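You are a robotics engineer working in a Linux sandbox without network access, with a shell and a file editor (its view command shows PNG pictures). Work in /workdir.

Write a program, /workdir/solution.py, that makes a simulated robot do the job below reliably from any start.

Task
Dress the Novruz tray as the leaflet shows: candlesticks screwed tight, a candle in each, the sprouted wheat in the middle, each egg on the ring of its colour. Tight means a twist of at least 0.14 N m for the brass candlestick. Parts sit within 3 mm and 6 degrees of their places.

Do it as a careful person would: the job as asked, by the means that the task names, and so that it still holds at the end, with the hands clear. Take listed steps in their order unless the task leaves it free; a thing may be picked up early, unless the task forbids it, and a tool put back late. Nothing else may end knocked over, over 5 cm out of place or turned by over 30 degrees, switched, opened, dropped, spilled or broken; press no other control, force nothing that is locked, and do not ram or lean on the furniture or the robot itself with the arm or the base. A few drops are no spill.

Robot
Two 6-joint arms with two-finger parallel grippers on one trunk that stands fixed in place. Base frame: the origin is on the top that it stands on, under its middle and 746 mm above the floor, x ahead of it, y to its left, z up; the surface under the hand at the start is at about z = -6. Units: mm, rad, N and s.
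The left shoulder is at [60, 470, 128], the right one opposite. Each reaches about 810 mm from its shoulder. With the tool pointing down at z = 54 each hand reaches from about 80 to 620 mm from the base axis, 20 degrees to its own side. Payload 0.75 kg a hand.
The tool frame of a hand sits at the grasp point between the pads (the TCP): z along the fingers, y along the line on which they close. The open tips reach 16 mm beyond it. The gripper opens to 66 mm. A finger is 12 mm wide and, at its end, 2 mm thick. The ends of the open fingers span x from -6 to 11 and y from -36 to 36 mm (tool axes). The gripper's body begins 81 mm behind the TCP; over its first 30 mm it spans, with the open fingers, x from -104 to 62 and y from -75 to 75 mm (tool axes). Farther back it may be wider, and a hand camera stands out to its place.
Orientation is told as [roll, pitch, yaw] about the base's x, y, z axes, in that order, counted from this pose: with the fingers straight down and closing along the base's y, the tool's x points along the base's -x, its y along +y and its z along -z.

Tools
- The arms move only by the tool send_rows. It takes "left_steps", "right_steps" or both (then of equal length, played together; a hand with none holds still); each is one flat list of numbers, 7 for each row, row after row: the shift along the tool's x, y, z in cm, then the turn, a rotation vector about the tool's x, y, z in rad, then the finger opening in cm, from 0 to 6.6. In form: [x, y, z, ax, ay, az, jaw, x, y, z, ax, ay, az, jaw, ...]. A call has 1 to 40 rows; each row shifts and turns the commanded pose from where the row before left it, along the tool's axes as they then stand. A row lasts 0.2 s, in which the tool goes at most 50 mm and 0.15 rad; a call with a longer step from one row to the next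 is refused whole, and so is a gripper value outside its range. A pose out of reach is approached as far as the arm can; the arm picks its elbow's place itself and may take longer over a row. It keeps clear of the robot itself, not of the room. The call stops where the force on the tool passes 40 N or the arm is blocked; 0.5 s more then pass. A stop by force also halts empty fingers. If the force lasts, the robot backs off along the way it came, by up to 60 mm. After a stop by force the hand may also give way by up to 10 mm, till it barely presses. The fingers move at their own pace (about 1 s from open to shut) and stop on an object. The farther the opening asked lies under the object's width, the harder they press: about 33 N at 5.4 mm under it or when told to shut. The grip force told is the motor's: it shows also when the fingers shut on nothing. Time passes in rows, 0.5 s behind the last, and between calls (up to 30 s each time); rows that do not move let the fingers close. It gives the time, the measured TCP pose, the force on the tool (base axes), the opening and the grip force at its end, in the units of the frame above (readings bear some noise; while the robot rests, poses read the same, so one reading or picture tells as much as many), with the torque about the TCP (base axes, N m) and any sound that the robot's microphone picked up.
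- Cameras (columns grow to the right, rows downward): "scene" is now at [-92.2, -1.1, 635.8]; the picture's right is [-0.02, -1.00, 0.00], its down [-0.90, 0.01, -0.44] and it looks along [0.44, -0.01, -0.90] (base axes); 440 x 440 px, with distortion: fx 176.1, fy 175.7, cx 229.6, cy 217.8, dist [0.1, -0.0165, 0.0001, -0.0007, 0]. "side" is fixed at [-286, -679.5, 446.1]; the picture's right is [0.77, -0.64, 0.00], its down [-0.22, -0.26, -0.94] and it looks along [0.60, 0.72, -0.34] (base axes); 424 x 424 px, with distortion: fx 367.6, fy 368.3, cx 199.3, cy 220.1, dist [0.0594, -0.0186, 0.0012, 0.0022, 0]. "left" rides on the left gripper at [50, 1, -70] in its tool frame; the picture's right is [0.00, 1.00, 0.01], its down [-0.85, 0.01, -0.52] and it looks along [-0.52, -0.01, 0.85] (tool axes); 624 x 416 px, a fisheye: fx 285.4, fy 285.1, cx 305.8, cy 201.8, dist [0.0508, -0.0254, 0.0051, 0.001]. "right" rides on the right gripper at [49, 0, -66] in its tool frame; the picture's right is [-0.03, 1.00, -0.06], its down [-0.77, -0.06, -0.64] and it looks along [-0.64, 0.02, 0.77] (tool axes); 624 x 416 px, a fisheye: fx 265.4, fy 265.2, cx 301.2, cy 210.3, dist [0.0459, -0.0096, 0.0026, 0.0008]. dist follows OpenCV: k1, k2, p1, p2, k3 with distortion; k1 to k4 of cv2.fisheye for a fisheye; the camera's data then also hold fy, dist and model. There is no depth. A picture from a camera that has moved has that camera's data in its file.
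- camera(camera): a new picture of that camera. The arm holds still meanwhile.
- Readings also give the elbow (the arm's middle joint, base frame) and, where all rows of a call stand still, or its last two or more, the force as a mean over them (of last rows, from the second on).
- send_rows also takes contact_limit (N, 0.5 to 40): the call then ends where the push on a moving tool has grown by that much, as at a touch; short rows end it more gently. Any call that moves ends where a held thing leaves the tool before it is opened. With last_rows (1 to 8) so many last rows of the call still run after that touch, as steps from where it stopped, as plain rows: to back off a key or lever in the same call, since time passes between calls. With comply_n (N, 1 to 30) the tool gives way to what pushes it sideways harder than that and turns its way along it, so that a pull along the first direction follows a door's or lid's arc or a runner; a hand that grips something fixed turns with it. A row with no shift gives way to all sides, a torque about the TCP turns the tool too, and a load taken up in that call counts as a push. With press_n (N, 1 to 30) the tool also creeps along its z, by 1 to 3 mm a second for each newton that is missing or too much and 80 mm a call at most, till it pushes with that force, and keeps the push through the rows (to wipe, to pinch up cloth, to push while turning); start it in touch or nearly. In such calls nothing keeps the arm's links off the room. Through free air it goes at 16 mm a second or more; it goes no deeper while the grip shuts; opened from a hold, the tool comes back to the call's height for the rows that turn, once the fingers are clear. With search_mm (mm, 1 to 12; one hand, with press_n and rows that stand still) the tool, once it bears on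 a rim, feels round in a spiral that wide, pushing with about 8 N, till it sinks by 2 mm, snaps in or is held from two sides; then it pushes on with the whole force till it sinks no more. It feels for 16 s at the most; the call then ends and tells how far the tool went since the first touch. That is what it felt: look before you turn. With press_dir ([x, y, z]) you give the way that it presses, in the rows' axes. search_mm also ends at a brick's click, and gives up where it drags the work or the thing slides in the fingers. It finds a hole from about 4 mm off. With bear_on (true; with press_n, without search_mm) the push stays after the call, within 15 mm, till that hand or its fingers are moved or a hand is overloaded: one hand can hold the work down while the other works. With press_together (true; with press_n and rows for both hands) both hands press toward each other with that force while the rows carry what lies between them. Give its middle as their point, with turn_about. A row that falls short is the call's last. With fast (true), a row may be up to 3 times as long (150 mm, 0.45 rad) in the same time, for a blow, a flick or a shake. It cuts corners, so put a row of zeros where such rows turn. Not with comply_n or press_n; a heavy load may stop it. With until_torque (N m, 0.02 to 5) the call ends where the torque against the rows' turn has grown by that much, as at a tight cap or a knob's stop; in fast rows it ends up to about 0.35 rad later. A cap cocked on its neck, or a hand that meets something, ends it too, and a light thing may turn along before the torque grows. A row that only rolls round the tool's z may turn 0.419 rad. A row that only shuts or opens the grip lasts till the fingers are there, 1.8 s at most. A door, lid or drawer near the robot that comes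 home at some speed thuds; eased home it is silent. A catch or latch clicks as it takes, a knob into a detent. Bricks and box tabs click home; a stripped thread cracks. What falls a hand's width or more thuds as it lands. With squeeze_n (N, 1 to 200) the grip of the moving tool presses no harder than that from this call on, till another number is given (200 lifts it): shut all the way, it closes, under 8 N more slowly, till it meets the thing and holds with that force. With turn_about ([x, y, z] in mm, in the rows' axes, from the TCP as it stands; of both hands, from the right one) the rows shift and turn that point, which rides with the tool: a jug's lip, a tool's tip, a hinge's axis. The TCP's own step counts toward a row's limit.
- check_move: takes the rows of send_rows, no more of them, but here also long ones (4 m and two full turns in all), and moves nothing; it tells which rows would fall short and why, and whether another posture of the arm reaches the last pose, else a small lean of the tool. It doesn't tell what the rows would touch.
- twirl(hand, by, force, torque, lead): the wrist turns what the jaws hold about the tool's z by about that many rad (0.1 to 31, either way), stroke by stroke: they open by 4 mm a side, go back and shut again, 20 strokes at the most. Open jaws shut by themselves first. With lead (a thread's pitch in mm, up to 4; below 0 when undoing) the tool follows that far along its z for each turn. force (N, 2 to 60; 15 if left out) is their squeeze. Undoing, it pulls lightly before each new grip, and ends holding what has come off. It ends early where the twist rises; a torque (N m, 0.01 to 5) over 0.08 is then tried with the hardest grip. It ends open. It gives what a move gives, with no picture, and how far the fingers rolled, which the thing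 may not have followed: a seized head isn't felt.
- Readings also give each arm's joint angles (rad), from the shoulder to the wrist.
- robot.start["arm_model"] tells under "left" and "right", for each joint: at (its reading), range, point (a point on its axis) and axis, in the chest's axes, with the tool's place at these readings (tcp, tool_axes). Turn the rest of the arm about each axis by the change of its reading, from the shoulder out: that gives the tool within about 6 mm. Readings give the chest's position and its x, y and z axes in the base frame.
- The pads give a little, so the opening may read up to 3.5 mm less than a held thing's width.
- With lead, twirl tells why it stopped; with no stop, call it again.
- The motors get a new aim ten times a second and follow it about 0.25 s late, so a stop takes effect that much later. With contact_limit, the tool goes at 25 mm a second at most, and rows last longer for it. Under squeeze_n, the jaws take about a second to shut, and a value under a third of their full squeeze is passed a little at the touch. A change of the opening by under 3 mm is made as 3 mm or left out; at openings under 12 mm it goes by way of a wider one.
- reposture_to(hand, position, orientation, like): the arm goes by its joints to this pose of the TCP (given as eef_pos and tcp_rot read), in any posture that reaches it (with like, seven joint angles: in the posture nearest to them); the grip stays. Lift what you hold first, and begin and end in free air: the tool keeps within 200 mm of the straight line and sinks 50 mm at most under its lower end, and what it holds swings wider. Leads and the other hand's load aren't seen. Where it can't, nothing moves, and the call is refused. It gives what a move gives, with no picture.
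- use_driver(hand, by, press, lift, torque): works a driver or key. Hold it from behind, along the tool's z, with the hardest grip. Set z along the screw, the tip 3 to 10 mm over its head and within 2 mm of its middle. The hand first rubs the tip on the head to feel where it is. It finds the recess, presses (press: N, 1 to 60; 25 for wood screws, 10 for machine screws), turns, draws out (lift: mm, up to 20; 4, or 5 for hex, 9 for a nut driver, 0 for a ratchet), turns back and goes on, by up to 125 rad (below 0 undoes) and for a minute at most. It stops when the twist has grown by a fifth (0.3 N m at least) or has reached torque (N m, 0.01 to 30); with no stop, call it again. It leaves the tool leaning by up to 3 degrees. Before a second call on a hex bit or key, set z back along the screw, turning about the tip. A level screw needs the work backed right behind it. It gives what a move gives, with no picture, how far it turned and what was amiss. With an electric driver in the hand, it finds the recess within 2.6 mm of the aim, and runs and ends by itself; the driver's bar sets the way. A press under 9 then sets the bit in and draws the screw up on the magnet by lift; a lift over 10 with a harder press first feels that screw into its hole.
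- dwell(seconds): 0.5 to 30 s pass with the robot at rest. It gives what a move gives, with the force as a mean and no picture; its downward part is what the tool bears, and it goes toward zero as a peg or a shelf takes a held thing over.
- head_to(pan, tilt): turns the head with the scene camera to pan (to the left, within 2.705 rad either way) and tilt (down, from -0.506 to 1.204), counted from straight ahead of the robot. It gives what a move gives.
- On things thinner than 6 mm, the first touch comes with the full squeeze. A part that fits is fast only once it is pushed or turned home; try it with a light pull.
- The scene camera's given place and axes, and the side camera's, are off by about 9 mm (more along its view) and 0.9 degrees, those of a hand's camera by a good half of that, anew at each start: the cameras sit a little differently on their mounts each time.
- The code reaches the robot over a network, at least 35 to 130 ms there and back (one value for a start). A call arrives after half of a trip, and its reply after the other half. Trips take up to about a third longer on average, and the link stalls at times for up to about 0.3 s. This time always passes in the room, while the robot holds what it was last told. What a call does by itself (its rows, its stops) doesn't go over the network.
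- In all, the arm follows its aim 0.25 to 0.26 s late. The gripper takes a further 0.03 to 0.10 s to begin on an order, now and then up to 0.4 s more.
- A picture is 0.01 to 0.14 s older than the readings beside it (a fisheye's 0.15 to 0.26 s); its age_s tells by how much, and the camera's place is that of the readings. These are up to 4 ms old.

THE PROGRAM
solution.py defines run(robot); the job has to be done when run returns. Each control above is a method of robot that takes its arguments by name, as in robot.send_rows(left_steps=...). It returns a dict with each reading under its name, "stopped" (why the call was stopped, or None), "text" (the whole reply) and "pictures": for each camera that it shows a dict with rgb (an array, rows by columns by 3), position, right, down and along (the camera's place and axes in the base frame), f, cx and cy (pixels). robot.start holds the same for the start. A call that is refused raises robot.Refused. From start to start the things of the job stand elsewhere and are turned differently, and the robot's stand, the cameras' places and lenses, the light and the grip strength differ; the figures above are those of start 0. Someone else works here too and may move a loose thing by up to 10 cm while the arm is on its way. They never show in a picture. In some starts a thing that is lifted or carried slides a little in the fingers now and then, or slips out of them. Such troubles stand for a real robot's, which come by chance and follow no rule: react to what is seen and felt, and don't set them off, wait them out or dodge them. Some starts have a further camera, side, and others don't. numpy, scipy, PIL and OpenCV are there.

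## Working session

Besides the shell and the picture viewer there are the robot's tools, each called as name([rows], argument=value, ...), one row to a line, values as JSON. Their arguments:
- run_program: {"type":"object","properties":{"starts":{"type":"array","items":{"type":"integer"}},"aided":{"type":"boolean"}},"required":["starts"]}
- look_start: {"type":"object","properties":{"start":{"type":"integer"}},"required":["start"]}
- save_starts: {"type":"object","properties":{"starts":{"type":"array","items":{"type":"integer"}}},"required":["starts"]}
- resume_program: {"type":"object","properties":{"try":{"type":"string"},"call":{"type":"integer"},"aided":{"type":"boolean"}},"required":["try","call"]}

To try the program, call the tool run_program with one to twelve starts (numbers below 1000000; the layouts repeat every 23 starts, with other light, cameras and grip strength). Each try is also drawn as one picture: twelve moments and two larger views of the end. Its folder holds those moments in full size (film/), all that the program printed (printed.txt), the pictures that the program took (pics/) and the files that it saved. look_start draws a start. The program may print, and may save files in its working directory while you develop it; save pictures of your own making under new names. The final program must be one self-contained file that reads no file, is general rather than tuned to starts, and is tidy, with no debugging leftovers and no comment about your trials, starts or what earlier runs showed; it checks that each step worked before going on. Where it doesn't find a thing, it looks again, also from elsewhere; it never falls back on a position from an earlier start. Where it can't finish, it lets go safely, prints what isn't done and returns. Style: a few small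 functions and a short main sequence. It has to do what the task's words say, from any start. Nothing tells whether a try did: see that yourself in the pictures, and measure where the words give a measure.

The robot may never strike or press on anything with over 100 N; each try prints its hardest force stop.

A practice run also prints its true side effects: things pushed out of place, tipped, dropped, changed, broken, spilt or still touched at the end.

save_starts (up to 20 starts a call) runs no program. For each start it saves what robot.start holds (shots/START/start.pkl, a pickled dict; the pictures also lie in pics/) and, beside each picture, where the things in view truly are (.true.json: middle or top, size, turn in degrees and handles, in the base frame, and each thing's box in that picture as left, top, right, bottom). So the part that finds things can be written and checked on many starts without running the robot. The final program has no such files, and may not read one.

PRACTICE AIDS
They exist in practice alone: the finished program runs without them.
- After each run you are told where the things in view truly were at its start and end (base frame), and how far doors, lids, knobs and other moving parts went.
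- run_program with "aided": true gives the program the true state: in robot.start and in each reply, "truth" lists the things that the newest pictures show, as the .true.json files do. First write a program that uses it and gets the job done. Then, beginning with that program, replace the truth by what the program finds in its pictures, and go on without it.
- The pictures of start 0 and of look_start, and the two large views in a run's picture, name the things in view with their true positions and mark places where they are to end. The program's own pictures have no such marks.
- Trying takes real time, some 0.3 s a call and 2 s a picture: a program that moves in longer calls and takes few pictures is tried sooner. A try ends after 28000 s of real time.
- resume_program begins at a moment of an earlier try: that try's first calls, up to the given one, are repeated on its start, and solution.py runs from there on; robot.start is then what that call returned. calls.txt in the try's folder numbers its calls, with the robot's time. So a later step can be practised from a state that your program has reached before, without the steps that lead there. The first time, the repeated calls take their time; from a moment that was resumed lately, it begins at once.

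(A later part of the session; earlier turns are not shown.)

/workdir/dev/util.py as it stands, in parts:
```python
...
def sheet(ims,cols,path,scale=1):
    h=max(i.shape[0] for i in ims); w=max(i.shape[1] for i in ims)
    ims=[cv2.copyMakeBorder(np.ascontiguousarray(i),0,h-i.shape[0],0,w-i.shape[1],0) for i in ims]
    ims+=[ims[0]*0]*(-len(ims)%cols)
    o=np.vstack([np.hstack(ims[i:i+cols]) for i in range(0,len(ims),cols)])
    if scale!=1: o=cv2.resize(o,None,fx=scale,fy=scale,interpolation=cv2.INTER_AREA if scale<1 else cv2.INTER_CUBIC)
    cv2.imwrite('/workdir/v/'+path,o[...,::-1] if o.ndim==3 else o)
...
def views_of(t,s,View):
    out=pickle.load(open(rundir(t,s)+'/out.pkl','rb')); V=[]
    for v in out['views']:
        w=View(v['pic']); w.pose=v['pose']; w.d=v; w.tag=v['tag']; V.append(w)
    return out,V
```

```bash
cd /workdir; ls; ls src dev runs v 2>/dev/null; wc -l src/*.py dev/*.py
```

```text
__pycache__
dev
pics
runs
shots
solution.py
src
start0
v
dev:
base.py
build.sh
cal1.pkl
cal1.py
cal2.py
cal3.py
cal4.py
calls.py
design.py
exp2.py
exp3.py
exp_cal.py
lay.py
rec.py
sol.py
t1.py
t2.py
t3.py
t4.py
t5.py
t6.pkl
t6.py
t7.py
util.py
vis.py

runs:
003_start0
004_start0
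004_start1
004_start2
004_start3
005_start0
005_start18
005_start22
005_start4
006_start4

src:
10_geometry.py
20_shapes.py
30_views.py
40_arm.py
50_calib.py

v:
a.png
b.png
left.png
m0.png
m1.png
right.png
scene.png
   78 src/10_geometry.py
   61 src/20_shapes.py
  132 src/30_views.py
   99 src/40_arm.py
   45 src/50_calib.py
   42 dev/base.py
   77 dev/cal1.py
   30 dev/cal2.py
   35 dev/cal3.py
   18 dev/cal4.py
    8 dev/calls.py
   52 dev/design.py
   38 dev/exp2.py
   10 dev/exp3.py
   36 dev/exp_cal.py
   13 dev/lay.py
   26 dev/rec.py
  415 dev/sol.py
   12 dev/t1.py
   14 dev/t2.py
   14 dev/t3.py
   18 dev/t4.py
    4 dev/t5.py
   28 dev/t6.py
    5 dev/t7.py
   39 dev/util.py
   56 dev/vis.py
 1405 total
```

```bash
cd /workdir; cat src/10_geometry.py src/20_shapes.py src/30_views.py
```

```text
import itertools

import cv2
import numpy as np
from scipy import ndimage
from scipy.optimize import least_squares
from scipy.spatial import cKDTree
from scipy.spatial.transform import Rotation

# ---------------------------------------------------------------- geometry

X, Y, Z = np.eye(3)
DOWN = np.diag([-1.0, 1.0, -1.0])


class Setback(Exception):
    """A step did not work out; the caller looks again and retries."""


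def norm(v):
    return np.linalg.norm(v, axis=-1)


def unit(v):
    return v / (norm(v)[..., None] + 1e-12)


def angle(a, b):
    return np.arctan2(norm(np.cross(a, b)), np.sum(a * b, -1))


def level(heading):
    return np.stack([np.cos(heading), np.sin(heading), 0 * heading], -1)


def around(count):
    return np.arange(count) * 2 * np.pi / count


def rot(vector):
    return Rotation.from_rotvec(vector).as_matrix()


def rotvec(R):
    return Rotation.from_matrix(R).as_rotvec()


def swing(a, b):
    """The smallest rotation that takes direction a to direction b."""
    return rot(unit(np.cross(a, b) + 1e-9 * X) * angle(a, b)[..., None])


def pose(R, p):
    p = np.asarray(p, float)
    T = np.zeros(np.broadcast_shapes(R.shape[:-2], p.shape[:-1]) + (4, 4))
    T[..., :3, :3], T[..., :3, 3], T[..., 3, 3] = R, p, 1
    return T


def shift(v):
    return pose(np.eye(3), v)


def nudge(x):
    """The pose of a rotation vector in degrees and a shift."""
    return pose(rot(np.radians(x[:3])), x[3:6])


def apply(T, points):
    return points @ np.swapaxes(T[..., :3, :3], -1, -2) + (T[..., None, :3, 3] if T.ndim > 2 else T[:3, 3])


def grid(*axes):
    return np.stack(np.meshgrid(*axes, indexing="ij"), -1).reshape(-1, len(axes)).astype(float)


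inv = np.linalg.inv


# ---------------------------------------------------------------- shapes


def trace(profile, step):
    """Evenly spaced points and outward normals along a (radius, height) profile."""
    run = np.r_[0, np.cumsum(norm(np.diff(profile, axis=0)))]
    at = np.arange(step / 2, run[-1], step)
    tangent = unit(np.diff(profile, axis=0))[np.searchsorted(run, at) - 1]
    return np.c_[np.interp(at, run, profile[:, 0]), np.interp(at, run, profile[:, 1])], tangent[:, ::-1] * [1, -1]


def revolve(points, count):
    return (points[:, None, :1] * level(around(count)) + points[:, None, 1:] * Z).reshape(-1, 3)


class Shape:
    """A body of revolution at nominal size: its profile and the circles that show as edges on it."""

    def __init__(self, profile, rims=(), at=(0, 0, 0), limbs=True):
        self.profile, self.at = np.array(profile, float), np.array(at, float)
        self.radius, self.top = self.profile.max(0)
        self.foot = self.profile[:, 1].min()
        points, normals = trace(self.profile, 1.2)
        side = (abs(normals[:, 1]) < 0.999) & limbs
        self.skin, self.normals = revolve(points[side], 96), revolve(normals[side], 96)
        self.cloud = np.vstack([revolve(p[None], int(p[0] * 1.5) + 3) for p in trace(self.profile, 4)[0]]) + at
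        counts = [int(12 + 1.2 * r) for r, _ in rims]
        self.rims = np.vstack([np.zeros((0, 3))] + [revolve(np.array([r]), n) for r, n in zip(rims, counts)])
        self.section = np.zeros((int((self.top - self.foot + 3) * 5), int((self.radius + 2) * 5)), np.uint8)
        cv2.fillPoly(self.section, [np.int32(np.round((self.profile - [0, self.foot - 1]) * 5))], 1)
        self.section = cv2.erode(self.section, np.ones((5, 5))) > 0

    def hides(self, points, eye, depth):
        """Whether the body lies within depth in front of each point, as seen from eye."""
        ray = (points - self.at)[:, None] + unit(eye - points)[:, None] * np.arange(0.8, depth, 0.9)[:, None]
        row = np.clip((ray[..., 2] - self.foot + 1) * 5 + 0.5, 0, len(self.section) - 1)
        column = np.minimum(np.hypot(ray[..., 0], ray[..., 1]) * 5 + 0.5, self.section.shape[1] - 1)
        return self.section[row.astype(int), column.astype(int)].any(1)

    def edges(self, eye):
        """Points and tangents of the edges that show from eye."""
        sight = unit(eye - self.at - self.skin)
        limb = abs(np.sum(sight * self.normals, 1)) < 0.033
        points = np.vstack([self.skin[limb], self.rims]) + self.at
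        tangents = np.vstack([np.cross(sight[limb], self.normals[limb]), unit(np.cross(Z, self.rims))])
        shown = ~self.hides(points, eye, min(4 * (self.top - self.foot), 50))
        return points[shown], tangents[shown]


TRAY_FLOOR, TRAY_RADIUS, STUD_SEAT, STUD_TOP, RING_TOP = 8.8, 135.0, 10.4, 17.4, 20.0
RINGS = {"green": (50, 75, 0), "blue": (-50, 75, 0), "red": (-50, -75, 0), "yellow": (50, -75, 0)}
STUDS = [(95.5, 0, 0), (-95.5, 0, 0)]
RING = [(16.7, 8.6), (21.8, 8.6), (21.8, RING_TOP), (16.7, RING_TOP), (16.7, 8.6)]
STUD = [(0, STUD_SEAT), (2.8, STUD_SEAT), (2.8, STUD_TOP), (0, STUD_TOP)]
COLLAR = [(26.3, 8.8), (29.9, 8.8), (29.9, 17.7), (26.3, 17.7), (26.3, 8.8)]
TRAY_OUTLINE = ([Shape(RING, [(28.9, 8.6)], at, False) for at in RINGS.values()]
                + [Shape(STUD, [(14.8, STUD_SEAT)], at, False) for at in STUDS])
TRAY = ([Shape(RING, [(28.9, 8.6), (16.7, 9.0)] + RING[1:4], at, False) for at in RINGS.values()]
        + [Shape(STUD, [(14.8, STUD_SEAT), STUD[2]], at, False) for at in STUDS]
        + [Shape(COLLAR, COLLAR[2:4], limbs=False)])


# ---------------------------------------------------------------- pictures

HUES = {"red": (356, 13), "yellow": (49, 12), "green": (135, 40), "blue": (226, 22)}
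FINGER = np.array([(-6, 0, 16), (8, 0, 16), (-6, 3, 16), (8, 3, 16), (-20, 0, -70), (20, 0, -70),
                   (-20, 42, -70), (20, 42, -70)], float)


def sample(image, uv):
    uv = np.float32(uv)
    return cv2.remap(image, uv[..., 0], uv[..., 1], cv2.INTER_LINEAR)


class View:
    """A picture with its lens and the pose of its camera."""

    def __init__(self, picture):
        self.lens, self.rgb = picture, np.float32(picture["rgb"]) / 255
        axes = np.array([picture[name] for name in ("right", "down", "along")]).T
        self.pose = pose(Rotation.from_matrix(axes).as_matrix(), picture["position"])
        self.lab = cv2.GaussianBlur(cv2.cvtColor(self.rgb, cv2.COLOR_RGB2Lab), (0, 0), 0.6)
        self.hsv = cv2.cvtColor(cv2.GaussianBlur(self.rgb, (0, 0), 0.6), cv2.COLOR_RGB2HSV)
        dark = (self.hsv[..., 2] < 0.33) & (self.hsv[..., 1] * self.hsv[..., 2] < 0.085)
        blind = np.pad(ndimage.binary_opening(dark, np.ones((5, 5)))[1:-1, 1:-1], 1, constant_values=True)
        self.clear = cv2.distanceTransform(np.uint8(~blind), cv2.DIST_L2, 3)

    def project(self, points, camera=None):
        x, y, z = np.moveaxis(apply(inv(self.pose if camera is None else camera), points), -1, 0)
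        k = self.lens["dist"]
        if self.lens["model"] == "fisheye":
            r = np.hypot(x, y) + 1e-9
            t = np.arctan2(r, z)
            gain = t * np.polyval([*k[3::-1], 1], np.minimum(t * t, 2)) / r
            u, v = x * gain, y * gain
        else:
            x, y = x / np.maximum(z, 1), y / np.maximum(z, 1)
            r = np.minimum(x * x + y * y, 4)
            gain = np.polyval([k[4], k[1], k[0], 1], r)
            u = x * gain + 2 * k[2] * x * y + k[3] * (r + 2 * x * x)
            v = y * gain + 2 * k[3] * x * y + k[2] * (r + 2 * y * y)
        return np.stack([self.lens["f"] * u + self.lens["cx"], self.lens["fy"] * v + self.lens["cy"]], -1)

    def colour(self, name):
        """How much each pixel has the named colour, from 0 to 1."""
        hue, width = HUES[name]
        h, s, v = cv2.split(self.hsv)
        off = ((h - hue + 180) % 360 - 180) / width
        return np.exp(-off ** 4) * np.clip((s - 0.15) / 0.25, 0, 1) * np.clip((v - 0.1) / 0.08, 0, 1)

    def from_above(self, image, xs, ys, z):
        """The image as a map of the level plane at height z."""
        return sample(image, self.project(grid(xs, ys, [z])).reshape(len(xs), len(ys), 2))

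    def match(self, parts, T, reach, light):
        """Pair the edge points of a model at T with the picture's edges up to reach pixels away."""
        eye = apply(inv(T), self.pose[:3, 3])
        points, tangents = map(np.vstack, zip(*[part.edges(eye) for part in parts]))
        uv = self.project(apply(T, points))
        along = unit(self.project(apply(T, points + 0.1 * tangents)) - uv)
        across = along[:, ::-1] * [1, -1]
        steps = np.arange(-reach - 1.5, reach + 1.6, 0.5)
        line = uv[:, None] + steps[:, None] * across[:, None]
        colours = sum(sample(self.lab, line + side * along[:, None]) for side in (-1.2, 0, 1.2)) / 3
        slope = norm((colours[:, 2:] - colours[:, :-2]) * [light, 1, 1])
        before, here, after, steps = slope[:, :-2], slope[:, 1:-1], slope[:, 2:], steps[2:-2]
        merit = (here >= before) * (here > after) * (here > 1.6) * np.sqrt(here) * np.exp(-0.75 * (steps / reach) ** 2)
        offsets = steps + 0.25 * (before - after) / np.minimum(before - 2 * here + after, -1e-6)
        offset = np.take_along_axis(offsets, merit.argmax(1)[:, None], 1)
        shown = sample(self.clear, uv[None])[0] > reach + 1.5
        keep = shown & (merit.max(1) > 0)
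        return Match(self, points[keep], (uv + offset * across)[keep], across[keep], shown.sum(), len(shown))


class Match:
    """Model points with the picture edges they belong to."""

    def __init__(self, view, points, targets, across, shown, total):
        self.view, self.points, self.targets, self.across = view, points, targets, across
        self.shown, self.total = shown, total

    def misses(self, T, camera=None):
        return np.sum((self.view.project(apply(T, self.points), camera) - self.targets) * self.across, 1)


def solve(misses, x, spread, noise, rounds=3):
    """Robust Gauss-Newton steps on pixel misses, with x expected within spread of zero."""
    for _ in range(rounds):
        miss = misses(x)
        slope = np.array([misses(x + step) - miss for step in np.diag(spread) * 1e-3]).T * 1e3
        step = np.zeros(len(x))
        for _ in range(3):
            weighted = slope.T * (0.1 / (noise ** 2 + (miss + slope @ step) ** 2))
            step = -np.linalg.solve(weighted @ slope + np.eye(len(x)), weighted @ miss + x / spread)
        x = x + step * spread
    return x


def fit(parts, T, views, reaches, spread, light=0.7):
    """Move a model from T onto the edges in the views; gives its pose and the share of its edges found."""
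    x, spread = np.zeros(6), np.array(spread, float)
    for reach in reaches:
        matches = [view.match(parts, T @ nudge(x), reach, light) for view in views]

        def misses(x):
            return np.concatenate([match.misses(T @ nudge(x)) for match in matches])

        x = solve(misses, x, spread, reach / 5, 1)
    expected = max(sum(match.shown for match in matches), 0.25 * matches[0].total)
    return T @ nudge(x), np.sum(abs(misses(x)) < 0.8) / expected


def spot_tray(view, table, middle, extent):
    """A rough pose of the tray, scale included, from the pattern of its coloured rings."""
    xs, ys = (np.arange(m - extent, m + extent, 3.0) for m in middle[:2])
    r = norm(grid(*[np.arange(-42, 43, 3)] * 2)).reshape(29, 29)
    ring, beside = (r > 16) & (r < 28), (r < 11) | ((r > 33) & (r < 42))
    kernel = ring / ring.sum() - beside / beside.sum()
    maps = [cv2.filter2D(view.from_above(view.colour(name), xs, ys, table + 14), -1, kernel) for name in RINGS]
    best = (-1, None)
    for scale, heading in itertools.product(np.arange(0.85, 1.16, 0.05), around(120)):
        R = scale * rot(heading * Z)
        score = sum(np.roll(m, -np.int32(np.round((R @ at)[:2] / 3)), (0, 1)) for m, at in zip(maps, RINGS.values()))
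        i, j = np.unravel_index(score.argmax(), score.shape)
        if score[i, j] > best[0]:
            best = (score[i, j], pose(R, [xs[i], ys[j], table]))
    return best[1]


def fit_tray(view, T, spread=(5, 5, 5, 20, 20, 20)):
    T, _ = fit(TRAY_OUTLINE, T, [view], (8, 6, 4, 3), spread, 0.35)
    return fit(TRAY, T, [view], (3, 2, 1.5), spread)
```

```bash
cd /workdir; cat src/40_arm.py src/50_calib.py dev/build.sh dev/rec.py dev/util.py
```

```text
# ---------------------------------------------------------------- arms

UPPER_ARM, FOREARM, HAND = 305.94, 300.0, 199.7
JOINT_LOW = np.array([-2.9, -0.9, 0.36, -2.0, 0.3, -2.9])
JOINT_HIGH = np.array([2.9, 1.36, 2.75, 2.0, 2.1, 2.9])
# How far the joint zeros, the arm's stand and the camera's mount may be off.
ERROR_SPREAD = np.r_[np.radians([1.5, 1, 1.2, 3, 2, 1.5]), [0.5, 0.5, 0.01, 3, 3, 0.3], [0.3, 0.3, 0.3, 4, 4, 4]]


def forward(shoulder, q):
    """Tool poses for joint angles (waist, upper arm, elbow, forearm roll, wrist pitch, wrist roll)."""
    upper = Rotation.from_euler("ZY", q[..., :2])
    fore = upper * Rotation.from_rotvec(q[..., 2:3] * Y)
    tool = fore * Rotation.from_euler("ZYZ", q[..., 3:])
    return pose(tool.as_matrix(), shoulder + UPPER_ARM * upper.apply(Z) + FOREARM * fore.apply(Z) + HAND * tool.apply(Z))


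def inverse(shoulder, T):
    """Joint angles for tool poses; the elbow's is zero where a pose is out of reach."""
    x, y, z = np.moveaxis(T[..., :3, 3] - HAND * T[..., :3, 2] - shoulder, -1, 0)
    cosine = (x * x + y * y + z * z - UPPER_ARM ** 2 - FOREARM ** 2) / (2 * UPPER_ARM * FOREARM)
    elbow = np.arccos(np.clip(cosine, -1, 1))
    waist = np.arctan2(y, x)
    upper = np.arctan2(np.hypot(x, y), z) - np.arctan2(FOREARM * np.sin(elbow), UPPER_ARM + FOREARM * np.cos(elbow))
    M = Rotation.from_euler("ZY", np.stack([waist, upper + elbow], -1)).inv().as_matrix() @ T[..., :3, :3]
    return np.stack([waist, upper, elbow, np.arctan2(M[..., 1, 2], M[..., 0, 2]),
                     np.arccos(np.clip(M[..., 2, 2], -1, 1)), np.arctan2(M[..., 2, 1], -M[..., 2, 0])], -1)


def in_range(q):
    return np.all((q > JOINT_LOW) & (q < JOINT_HIGH), -1)


class Arm:
    """One arm. Joint angles q are as the motors read them; poses are true ones, by way of the calibration."""

    def __init__(self, robot, side):
        self.robot, self.side, self.sign = robot, side, 1 if side == "left" else -1
        self.shoulder = np.add(robot.start["chest position"], robot.start["arm_model"][side]["point"][1])
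        self.errors = np.zeros(len(ERROR_SPREAD))
        self.read(robot.start)
        self.aim, self.jaw = self.q, 66.0
        self.mount = inv(forward(self.shoulder, self.q)) @ View(robot.start["pictures"][side]).pose

    def read(self, reply):
        R = Rotation.from_euler("xyz", reply[self.side + "_tcp_rot"]).as_matrix() @ DOWN
        self.q = inverse(self.shoulder, pose(R, reply[self.side + "_eef_pos"]))
        self.gap = reply[self.side + "_finger_gap"]
        return reply

    def base(self):
        foot = self.shoulder * [1, 1, 0]
        return shift(foot) @ nudge(self.errors[6:12]) @ shift(-foot)

    def tool(self, q=None):
        return self.base() @ forward(self.shoulder, (self.q if q is None else q) + self.errors[:6])

    def joints(self, T):
        return inverse(self.shoulder, inv(self.base()) @ T) - self.errors[:6]

    def camera(self):
        return self.mount @ nudge(self.errors[12:])

    def look(self):
        view = View(self.robot.camera(camera=self.side)["pictures"][self.side])
        view.arm, view.q = self, inverse(self.shoulder, view.pose @ inv(self.mount))
        self.q = view.q
        view.pose = self.tool() @ self.camera()
        return view

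    def aimed(self, eye, target, heading, lean):
        """Tool poses that put the camera at eye and show target lean rad off the fingers' direction."""
        R = rot(np.multiply.outer(heading, Z)) @ DOWN
        R = swing(R @ [-np.sin(lean), 0, np.cos(lean)], unit(target - eye)) @ R
        return pose(R, eye - R @ self.camera()[:3, 3])

    def rows(self, path, pace, rest):
        """Rows for send_rows that lead the commanded pose through a path of joint angles."""
        fine = np.vstack([np.linspace(a, b, 40) for a, b in zip([self.aim, *path], path)])
        T = forward(self.shoulder, fine)
        steps = inv(T[:-1]) @ T[1:]
        run = np.r_[0, np.cumsum(np.maximum(norm(steps[:, :3, 3]) / pace, norm(rotvec(steps[:, :3, :3])) / 0.14))]
        at = np.r_[np.linspace(0, run[-1], int(run[-1]) + 2), [run[-1]] * rest]
        T = forward(self.shoulder, np.array([np.interp(at, run, joint) for joint in fine.T]).T)
        steps = inv(T[:-1]) @ T[1:]
        self.aim = path[-1]
        return np.c_[steps[:, :3, 3] / 10, rotvec(steps[:, :3, :3]), np.full(len(steps), self.jaw / 10)]

    def follow(self, path, pace=45, rest=1, **options):
        rows = self.rows(path, pace, rest)
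        for first in range(0, len(rows), 40):
            steps = {self.side + "_steps": rows[first:first + 40].ravel().tolist()}
            reply = self.read(self.robot.send_rows(**steps, **options))
            if reply["stopped"]:
                self.aim = self.q
                break
        return reply


# ---------------------------------------------------------------- calibration

# Camera places: share of the way from shoulder to tray, offset forward, height, turn of the hand.
TRAY_VIEWS = [(0.84, -60, 320, 0.8), (0.89, -70, 200, 0.8), (0.44, 130, 260, 1.0), (0.67, 120, 330, -0.2),
              (0.93, 60, 190, -0.5), (0.97, 100, 200, -1.8), (0.45, 130, 270, -1.9), (0.45, -30, 320, -0.6)]


def calibrate(arms, sightings, tray):
    """Find the errors of both arms, and the tray's pose and size, from edge matches of the tray."""
    count = len(ERROR_SPREAD)

    def adopt(x):
        arms[0].errors, arms[1].errors = x[:count], x[count:2 * count]
        for match in sightings:
            match.view.pose = match.view.arm.tool(match.view.q) @ match.view.arm.camera()
        return tray @ nudge([0, 0, *x[-5:-1]]) @ np.diag([1 + x[-1]] * 3 + [1])

    def misses(x):
        T = adopt(x)
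        return np.concatenate([match.misses(T) for match in sightings])

    x, spread = np.zeros(2 * count + 5), np.r_[ERROR_SPREAD, ERROR_SPREAD, 5, 20, 20, 8, 0.1]
    for noise in (8, 2, 0.5):
        x = solve(misses, x, spread, noise, 2)
    return adopt(x), np.array([np.median(abs(match.misses(adopt(x)))) for match in sightings])


def sight_tray(arm, tray):
    """Picture the tray from all round."""
    middle, sightings = tray[:3, 3], []
    way = (middle - arm.shoulder) * [1, 1, 0]
    for share, ahead, height, turn in TRAY_VIEWS:
        eye = (arm.shoulder * [1, 1, 0] + unit(way) * share * min(norm(way), 540)
               + np.cross(Z, unit(way)) * arm.sign * ahead + height * Z)
        q = arm.joints(arm.aimed(eye, middle, np.arctan2(way[1], way[0]) + arm.sign * turn, 0.3))
        if in_range(q):
            arm.follow([q], rest=2)
            view = arm.look()
            seen, support = fit_tray(view, spot_tray(view, middle[2], middle, 200))
            dbg('sight', support, (arm.aim-arm.q)*1000)
            if support > 0.5:
                sightings.append(view.match(TRAY, seen, 1.5, 0.7))
    return sightings
#!/bin/bash
# usage: build.sh [experiment.py]  -> dev build with recorder; build.sh final -> clean
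cd /workdir; cat src/*.py > dev/sol.py
if [ "$1" = final ]; then cp dev/sol.py solution.py; else cat dev/sol.py ${1:+dev/$1} dev/rec.py > solution.py; fi
python3 -m py_compile solution.py


import pickle, time as _time, traceback
class Recorder:
    def __init__(s,robot):
        s.r=robot; s.start=robot.start; s.Refused=robot.Refused; s.f=open('log.pkl','wb'); s.n=0; s.truth=robot.start.get('truth'); s.t=0
        s.dump('start',{},robot.start)
    def dump(s,name,kw,rep):
        if isinstance(rep,dict):
            rep=dict(rep); rep['pictures']={k:dict(p,rgb=cv2.imencode('.png',p['rgb'])[1].tobytes()) for k,p in rep['pictures'].items()}
        pickle.dump((name,kw,rep),s.f); s.f.flush()
    def __getattr__(s,name):
        def call(**kw):
            s.n+=1
            try: rep=getattr(s.r,name)(**kw)
            except s.Refused as e: s.dump(name,kw,str(e)); raise
            s.truth=rep.get('truth',s.truth); s.t=rep.get('time',s.t); s.dump(name,kw,rep); return rep
        return call
_run=run
def dbg(*a):
    with open('dbg.txt','a') as f, np.printoptions(precision=2,suppress=True,linewidth=200): print(f'[{REC.n} {REC.t:.0f}s]',*[round(float(x),2) if isinstance(x,(float,np.floating)) else x for x in a],file=f)
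def run(robot):
    global REC
    REC=Recorder(robot); t=_time.process_time()
    _run(REC)
    dbg('cpu',_time.process_time()-t)
import json,glob,os,pickle,cv2,numpy as np
def loadpic(path):
    p=json.load(open(path[:-4]+'.json')); p['rgb']=cv2.imread(path)[...,::-1].copy(); p['path']=path
    for k in ['position','right','down','along','dist']: p[k]=np.array(p[k],float)
    return p
def start(s): return pickle.load(open(f'/workdir/shots/{s}/start.pkl','rb'))
def truth(s): return json.load(open(f'/workdir/shots/{s}/pics/000_scene.true.json'))['things']
def sheet(ims,cols,path,scale=1):
    h=max(i.shape[0] for i in ims); w=max(i.shape[1] for i in ims)
    ims=[cv2.copyMakeBorder(np.ascontiguousarray(i),0,h-i.shape[0],0,w-i.shape[1],0) for i in ims]
    ims+=[ims[0]*0]*(-len(ims)%cols)
    o=np.vstack([np.hstack(ims[i:i+cols]) for i in range(0,len(ims),cols)])
    if scale!=1: o=cv2.resize(o,None,fx=scale,fy=scale,interpolation=cv2.INTER_AREA if scale<1 else cv2.INTER_CUBIC)
    cv2.imwrite('/workdir/v/'+path,o[...,::-1] if o.ndim==3 else o)
def rundir(t,s=None):
    return f'/workdir/runs/{int(t):03d}_start{s}'
def readlog(d,pics=True):
    f=open(d+'/log.pkl','rb'); L=[]
    while True:
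        try: n,k,r=pickle.load(f)
        except Exception: return L
        if isinstance(r,dict) and pics:
            for p in r['pictures'].values(): p['rgb']=cv2.imdecode(np.frombuffer(p['rgb'],np.uint8),1)
        L.append((n,k,r))
def overlay(view,items,zoom=3,pad=25,box=None,size=None):
    "items: list of (uv array, colour)"
    allp=np.vstack([u for u,c in items]) if box is None else np.array(box)
    H,W=view.rgb.shape[:2]
    x0,y0=np.clip(allp.min(0)-pad,0,[W-20,H-20]).astype(int); x1,y1=np.clip(allp.max(0)+pad,[x0+10,y0+10],[W,H]).astype(int)
    if size: zoom=size/max(x1-x0,y1-y0)
    im=cv2.resize(view.lens['rgb'][y0:y1,x0:x1],None,fx=zoom,fy=zoom,interpolation=cv2.INTER_CUBIC)
    for uv,c in items:
        for u in uv: cv2.circle(im,tuple(np.round((((u-[x0,y0]+.5)*zoom)-.5)*16).astype(int).tolist()),12,c,-1,cv2.LINE_AA,4)
    return im
def views_of(t,s,View):
    out=pickle.load(open(rundir(t,s)+'/out.pkl','rb')); V=[]
    for v in out['views']:
        w=View(v['pic']); w.pose=v['pose']; w.d=v; w.tag=v['tag']; V.append(w)
    return out,V
```

```bash
cd /workdir; cat dev/exp2.py dev/t4.py dev/t6.py dev/calls.py dev/lay.py; python3 dev/lay.py 2>&1 | head -80
```

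```text
def run(robot):
    arms=[Arm(robot,s) for s in ('left','right')]
    tray=spot_tray(View(robot.start['pictures']['scene']),-5,[290,20],280)
    dbg(tray)
    home=lambda a:a.joints(pose(DOWN,[300,a.sign*480,240]))
    for a in arms: a.follow([home(a)])
    S=[]
    for a in arms: S+=sight_tray(a,tray); a.follow([home(a)])
    tray,res=calibrate(arms,S,tray)
    dbg(tray[:3,3],norm(tray[:3,0])*270,np.degrees(np.arctan2(tray[1,0],tray[0,0])),res,robot.start['truth'][0]); dbg(arms[0].errors); dbg(arms[1].errors)
    out=dict(tray=tray,errors=[a.errors for a in arms],views=[])
    def shot(a,tag,**k):
        v=a.look(); out['views'].append(dict(tag=tag,pic=v.lens,pose=v.pose,tool=a.tool(),side=a.side,gap=a.gap,aim=a.aim,q=a.q,truth=robot.truth,**k))
    for m in S: out['views'].append(dict(tag='tray',pic=m.view.lens,pose=m.view.pose,tool=m.view.arm.tool(m.view.q),side=m.view.arm.side,gap=66,truth=robot.start['truth']))
    p=robot.camera(camera='scene')['pictures']['scene']; out['views'].append(dict(tag='scene',pic=p,pose=View(p).pose,truth=robot.truth))
    things=robot.truth
    for a in arms:
        for x,y in [(370,200),(400,400),(200,380),(170,200)]:
            eye=np.array([x,a.sign*y,330.]); hs=np.array([0,-.3,.3,-.6,.6,-1,1,-1.5,1.5,2,-2]); q=a.joints(a.aimed(eye,eye*[1,1,0]+[40,0,0],hs,0.25))
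            if in_range(q).any(): a.follow([q[in_range(q)][0]],rest=2); shot(a,'survey')
        for t in things:
            n=t['name']
            if not (('dyed' in n) if a.sign>0 else ('stick' in n or 'pot' in n)): continue
            c=np.array(t['centre'])
            for k in range(2):
                eye=c+[(-60,40)[k],a.sign*(-70,0)[k],170 if a.sign>0 else 225]; hs=around(24); q=a.joints(a.aimed(eye,c,hs,0.35)); q=q[in_range(q)]
                if len(q): a.follow([q[abs(q-a.q).max(1).argmin()]],rest=2); shot(a,n)
        a.follow([home(a)])
    L,Rr=arms
    if abs(tray[0,3]-317)<12:
        T=pose(rot(Z*0.9)@DOWN,[200,-200,190]); Rr.follow([Rr.joints(T)],rest=2)
        c=apply(T,np.array([0,0,-70.]))
        Tl=pose(rot(Z*-1.3)@rot(Y*-1.25)@DOWN,[190,-20,230]); dbg(L.joints(Tl)); L.follow([L.joints(Tl)],rest=2)
        for h in (0,0.785,1.57,2.356,3.14):
            Rr.follow([Rr.joints(pose(rot(Z*h)@DOWN,[200,-200,190]))],rest=2); shot(L,'hand',other=Rr.tool(),ogap=Rr.gap)
        for j in (45,25,0):
            Rr.jaw=j; Rr.follow([Rr.aim],rest=3); shot(Rr,'jaw'); shot(L,'hand',other=Rr.tool(),ogap=Rr.gap)
    pickle.dump(out,open('out.pkl','wb'))
from sol import *; from util import *
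np.set_printoptions(precision=2,suppress=True,linewidth=170)
def rect(w,T,e1,e2,r1,r2,res=0.25,step=10):
    a=np.arange(*r1,res); b=np.arange(*r2,res)
    P=a[None,:,None]*e1+b[:,None,None]*e2
    uv=np.float32(w.project(apply(T,P.reshape(-1,3))).reshape(len(b),len(a),2))
    im=cv2.remap(w.lens['rgb'],uv[...,0],uv[...,1],cv2.INTER_CUBIC)
    im=np.uint8(255*(im/255)**0.6); g=im.copy()
    for v in range(int(np.ceil(r1[0]/step)*step),r1[1],step):
        x=int((v-r1[0])/res); cv2.line(g,(x,0),(x,len(b)),(0,255,255),1); cv2.putText(im,str(v),(x+1,10),0,0.35,(255,255,0))
    for v in range(int(np.ceil(r2[0]/step)*step),r2[1],step):
        y=int((v-r2[0])/res); cv2.line(g,(0,y),(len(a),y),(0,255,255),1); cv2.putText(im,str(v),(0,y-1),0,0.35,(255,255,0))
    return cv2.addWeighted(im,.8,g,.2,0)
if __name__=='__main__':
    out,V=views_of(5,0,View); H=[w for w in V if w.tag in('hand','jaw')]
    for w in H:
        if w.tag=='hand': print(apply(inv(w.d['other']),w.pose[:3,3]),w.d['ogap'])
    sheet([w.lens['rgb'] for w in H],4,'a.png',0.7)
from t4 import *
def egg(k=0.12):
    t=np.linspace(np.pi,0,41); r=np.sin(t)*(1-k*np.cos(t)); return np.c_[22*r/r.max(),28*np.cos(t)]
def cent(p,h): return np.array(p,float)-[0,h/2]
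SH={'egg':Shape(egg()),
'stick':Shape(cent([(0,0),(15,0),(15,3),(6,12),(6,14),(8.5,17.5),(6,21),(7,24),(15,30),(21,30),(21,32),(15,32),(15,55),(10.5,55),(10.5,35),(0,35)],55),cent([(15,0),(21,31),(15,55),(10.5,55)],55)),
'pot':Shape(cent([(0,0),(24,0),(25,14),(28,22),(28,42),(22,42),(20,60),(26,95),(0,95)],100),cent([(24,0),(28,42)],100))}
def brute(sh,c,s,views,tilt):
    res=[]
    for h in around(24) if tilt else [0.]:
        a=level(np.array(h))*np.sin(np.radians(tilt))+Z*np.cos(np.radians(tilt))
        res.append(fit([sh],pose(swing(Z,a)*s,c),views,(8,6,4,3,2,2),(10,10,1e-3,8,8,8),0.4))
    return max(res,key=lambda r:r[1])
def side(w,T,hw,hh,res):
    e=apply(inv(T),w.pose[:3,3]); return rect(w,T,unit(np.cross(Z,e)),Z,(-hw,hw),(-hh,hh),res,5),abs(unit(e)[2])
if __name__=='__main__':
  F=[]
  for s in (0,4,22):
    out,V=views_of(5,s,View); sc=norm(out['tray'][:3,0]); tr=truth(s)[0]
    G=pose(out['tray'][:3,:3]/sc,out['tray'][:3,3])@inv(pose(rot(Z*np.radians(tr['yaw'])),[*tr['centre'][:2],tr['foot_top_z'][0]]))
    for t in truth(s):
        k=[k for k in SH if k in t['name'] and 'stand' not in t['name']]
        if not k: continue
        c=apply(G,np.array(t['centre'])); vs=[w for w in V if w.tag==t['name'] and norm((w.pose[:3,3]-c)[:2])<105]
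        if not vs: continue
        T,sup=brute(SH[k[0]],c,sc,vs,t['tilt']); print(s,t['name'],round(sup,2),T[:3,3]-c,np.degrees(angle(T[:3,2],Z)).round(1),t['tilt'])
        F.append((s,k[0],T,[V.index(w) for w in vs]))
  pickle.dump(F,open('t6.pkl','wb'))
import sys; from util import *
L=readlog(rundir(*sys.argv[1:3]),False); a,b=int(sys.argv[3]),int(sys.argv[4])
for i,(n,k,r) in list(enumerate(L))[a:b+1]:
    s=k.get('hand') or k.get('camera') or ('left' if 'left_steps' in k else 'right')
    kk={x:(len(v)//7 if 'steps' in x else v) for x,v in k.items() if x not in('like','orientation','position','hand')}
    if n=='camera' or isinstance(r,str): print(i,n,s,r if isinstance(r,str) else ''); continue
    extra={x:v for x,v in r.items() if not x.startswith(('left_','right_','chest','head','left j','right j')) and x not in('text','time','truth','pictures','arm_model') and v}
    print(i,r['time'],n if n!='send_rows' else '',kk,r[s+'_eef_pos'],r[s+'_tcp_rot'],'F',r[s+'_force'],'gap',r[s+'_finger_gap'],r[s+'_gripper_force'],extra or '')
import json,glob,os,pickle,sys
for s in sorted(int(x) for x in os.listdir('shots')):
    if not os.path.exists(f'shots/{s}/start.pkl') or s<8: continue
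    st=pickle.load(open(f'shots/{s}/start.pkl','rb'))
    o=f'--- {s} '
    for t in json.load(open(f'shots/{s}/pics/000_scene.true.json'))['things']:
        n=t['name']
        k={'copper':'TRAY','green':'g','blue':'b','yellow':'y','red':'r','pot':'POT','brass':'CS','leaflet':'LF'}.get(n.split()[0])
        if 'candle' in n.split() and 'board' not in n: k='cand'
        if k is None or 'size' not in t: continue
        o+=f" {k}({','.join(str(int(v)) for v in t['centre'])};{int(t['yaw'])},{t['tilt']})"
        if k=='TRAY': o+=str(int(t['size'][0]))
    print(o)
--- 8  TRAY(236,-16,6;-83,0)271 g(185,316,26;-154,84) b(163,145,17;-143,101) y(243,237,26;-38,86) r(380,244,17;33,101) cand(348,-244,67;-74,0) cand(342,-303,67;155,0) POT(287,-379,54;-100,0) CS(291,-332,24;-76,81) CS(376,-146,16;-152,78) LF(512,84,129;-84,0)
--- 9  TRAY(316,18,9;159,0)284 g(233,476,21;-62,101) b(279,294,30;-86,93) y(562,333,21;143,85) r(416,213,30;-158,83) cand(383,-239,74;-164,0) cand(366,-300,74;-20,0) POT(208,-346,60;50,0) CS(320,-231,29;-13,81) CS(322,-374,29;-174,81) LF(608,84,131;-99,0)
--- 11  TRAY(300,12,3;-103,0)278 g(214,360,14;135,101) b(244,160,15;-55,101) y(486,283,14;-168,101) r(323,204,23;-2,84) cand(380,-215,66;93,0) cand(368,-252,66;55,0) POT(390,-341,52;-60,0) CS(424,-183,15;1,96) CS(318,-358,22;-38,80) LF(592,78,125;-93,0)
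--- 12  TRAY(237,15,4;77,0)288 g(184,382,16;134,101) b(319,216,25;142,86) y(345,295,25;125,84) r(425,139,16;-36,101) cand(406,-211,69;-70,0) cand(405,-275,69;-50,0) POT(428,-340,55;-97,0) CS(293,-197,24;-110,81) CS(352,-283,24;93,81) LF(562,-66,126;-84,0)
--- 13  TRAY(234,-34,6;-178,0)284 g(146,357,17;19,101) b(297,120,17;101,85) y(343,368,26;141,85) r(397,224,26;91,85) cand(419,-173,70;145,0) cand(443,-232,70;120,0) POT(476,-280,56;103,0) CS(343,-206,25;-157,81) CS(384,-318,25;162,81) LF(602,64,128;-83,0)
--- 14  TRAY(343,-53,9;-91,0)269 g(288,107,19;-146,101) b(375,347,19;88,101) y(342,276,37;30,0) r(364,136,20;-144,84) cand(426,-239,69;167,0) cand(437,-298,69;-106,0) POT(428,-355,56;-74,0) CS(204,-231,18;-143,81) CS(340,-357,27;-111,81) LF(592,47,131;-85,0)
--- 15  TRAY(266,1,8;-98,0)257 g(72,196,18;64,101) b(373,337,18;-151,101) y(203,389,18;68,101) r(384,152,19;144,85) cand(343,-244,66;-91,0) cand(369,-279,66;-14,0) POT(234,-366,54;120,0) CS(178,-200,18;102,81) CS(401,-225,18;-7,81) LF(503,61,131;-87,0)
--- 16  TRAY(292,99,7;-93,0)290 g(316,426,37;-22,0) b(250,262,19;-89,101) y(231,413,38;-128,0) r(430,398,18;20,101) cand(383,-121,72;-32,0) cand(385,-186,72;-56,0) POT(371,-275,58;-87,0) CS(233,-277,24;-155,65) CS(215,-91,24;159,65) LF(593,168,129;-86,0)
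--- 17  TRAY(288,42,0;-92,0)250 g(253,410,11;179,84) b(208,293,10;126,101) y(432,338,10;62,101) r(353,267,26;-96,0) cand(348,-177,56;119,0) cand(342,-233,56;6,0) POT(283,-307,44;-160,0) CS(299,-178,17;-21,81) CS(162,-266,9;-159,78) LF(562,31,123;-87,0)
--- 18  TRAY(253,77,4;-101,0)286 g(229,337,26;175,78) b(225,454,16;121,101) y(419,424,16;4,101) r(379,288,24;35,101) cand(313,-141,69;28,0) cand(307,-205,69;-68,0) POT(188,-141,55;-157,0) CS(311,-74,15;106,81) CS(134,-264,21;162,65) LF(542,22,126;-89,0)
--- 19  TRAY(323,72,4;-72,0)256 g(516,308,14;2,101) b(129,287,14;-3,101) y(298,430,15;123,116) r(338,220,14;-101,101) cand(398,-136,62;115,0) cand(406,-192,62;-105,0) POT(342,-385,19;4,95) CS(351,-184,21;-82,81) CS(238,-118,14;147,96) LF(574,2,127;-85,0)
--- 20  TRAY(343,-36,5;-172,0)277 g(199,270,16;-126,101) b(159,198,16;-137,101) y(391,305,25;11,85) r(463,207,17;-25,101) cand(419,-231,67;-120,0) cand(432,-291,67;-124,0) POT(317,-409,54;-2,0) CS(333,-314,24;144,81) CS(459,-358,24;74,81) LF(600,-1,127;-82,0)
--- 21  TRAY(293,57,9;-91,0)280 g(339,504,20;-123,101) b(133,220,20;-123,101) y(351,264,29;162,84) r(464,283,20;41,101) cand(396,-171,72;-54,0) cand(381,-231,72;-125,0) POT(363,-299,58;-103,0) CS(343,-141,28;-68,81) CS(224,-266,28;-74,81) LF(578,-57,131;-98,0)
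--- 22  TRAY(240,-8,2;-109,0)264 g(362,155,13;-105,101) b(272,270,20;-7,101) y(222,424,13;104,101) r(170,160,13;-123,101) cand(335,-223,62;-178,0) cand(347,-281,62;6,0) POT(309,-466,20;11,90) CS(381,-319,20;101,81) CS(235,-346,20;101,81) LF(536,61,125;-95,0)
```

View /workdir/start0/pics/000_scene.png

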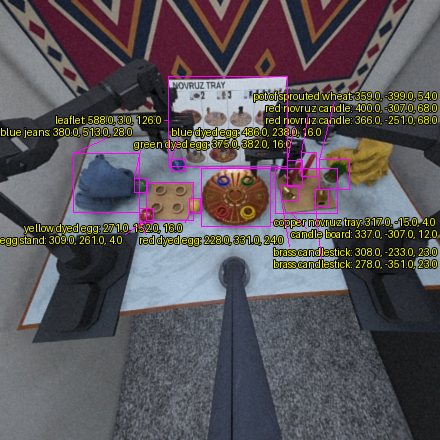

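View /workdir/start0/pics/000_side.png

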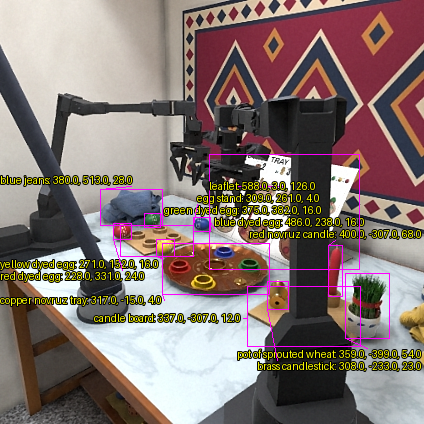

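```bash
cd /workdir/dev; cat > t8.py <<'E'
from sol import *; from util import *
ims=[]
for s in (0,22):
    out,V=views_of(5,s,View); print([w.tag for w in V])
    ims+=[w.lens['rgb'] for w in V if w.tag=='survey'][1::2]
    ims+=[w.lens['rgb'] for w in V if 'stick' in w.tag][:1]+[w.lens['rgb'] for w in V if 'dyed' in w.tag][:1]
sheet(ims,3,'a.png',0.85)
E
python3 t8.py
```

```text
['tray', 'tray', 'tray', 'tray', 'tray', 'tray', 'tray', 'tray', 'tray', 'tray', 'tray', 'tray', 'tray', 'tray', 'tray', 'tray', 'scene', 'survey', 'survey', 'survey', 'survey', 'green dyed egg', 'green dyed egg', 'blue dyed egg', 'blue dyed egg', 'yellow dyed egg', 'yellow dyed egg', 'red dyed egg', 'red dyed egg', 'survey', 'survey', 'survey', 'survey', 'pot of sprouted wheat', 'pot of sprouted wheat', 'brass candlestick', 'brass candlestick', 'brass candlestick', 'brass candlestick', 'hand', 'hand', 'hand', 'hand', 'hand', 'jaw', 'hand', 'jaw', 'hand', 'jaw', 'hand']
['tray', 'tray', 'tray', 'tray', 'tray', 'tray', 'tray', 'tray', 'tray', 'tray', 'tray', 'tray', 'tray', 'tray', 'tray', 'tray', 'scene', 'survey', 'survey', 'survey', 'survey', 'green dyed egg', 'green dyed egg', 'blue dyed egg', 'blue dyed egg', 'yellow dyed egg', 'yellow dyed egg', 'red dyed egg', 'red dyed egg', 'survey', 'survey', 'survey', 'survey', 'pot of sprouted wheat', 'pot of sprouted wheat', 'brass candlestick', 'brass candlestick', 'brass candlestick', 'brass candlestick']
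```

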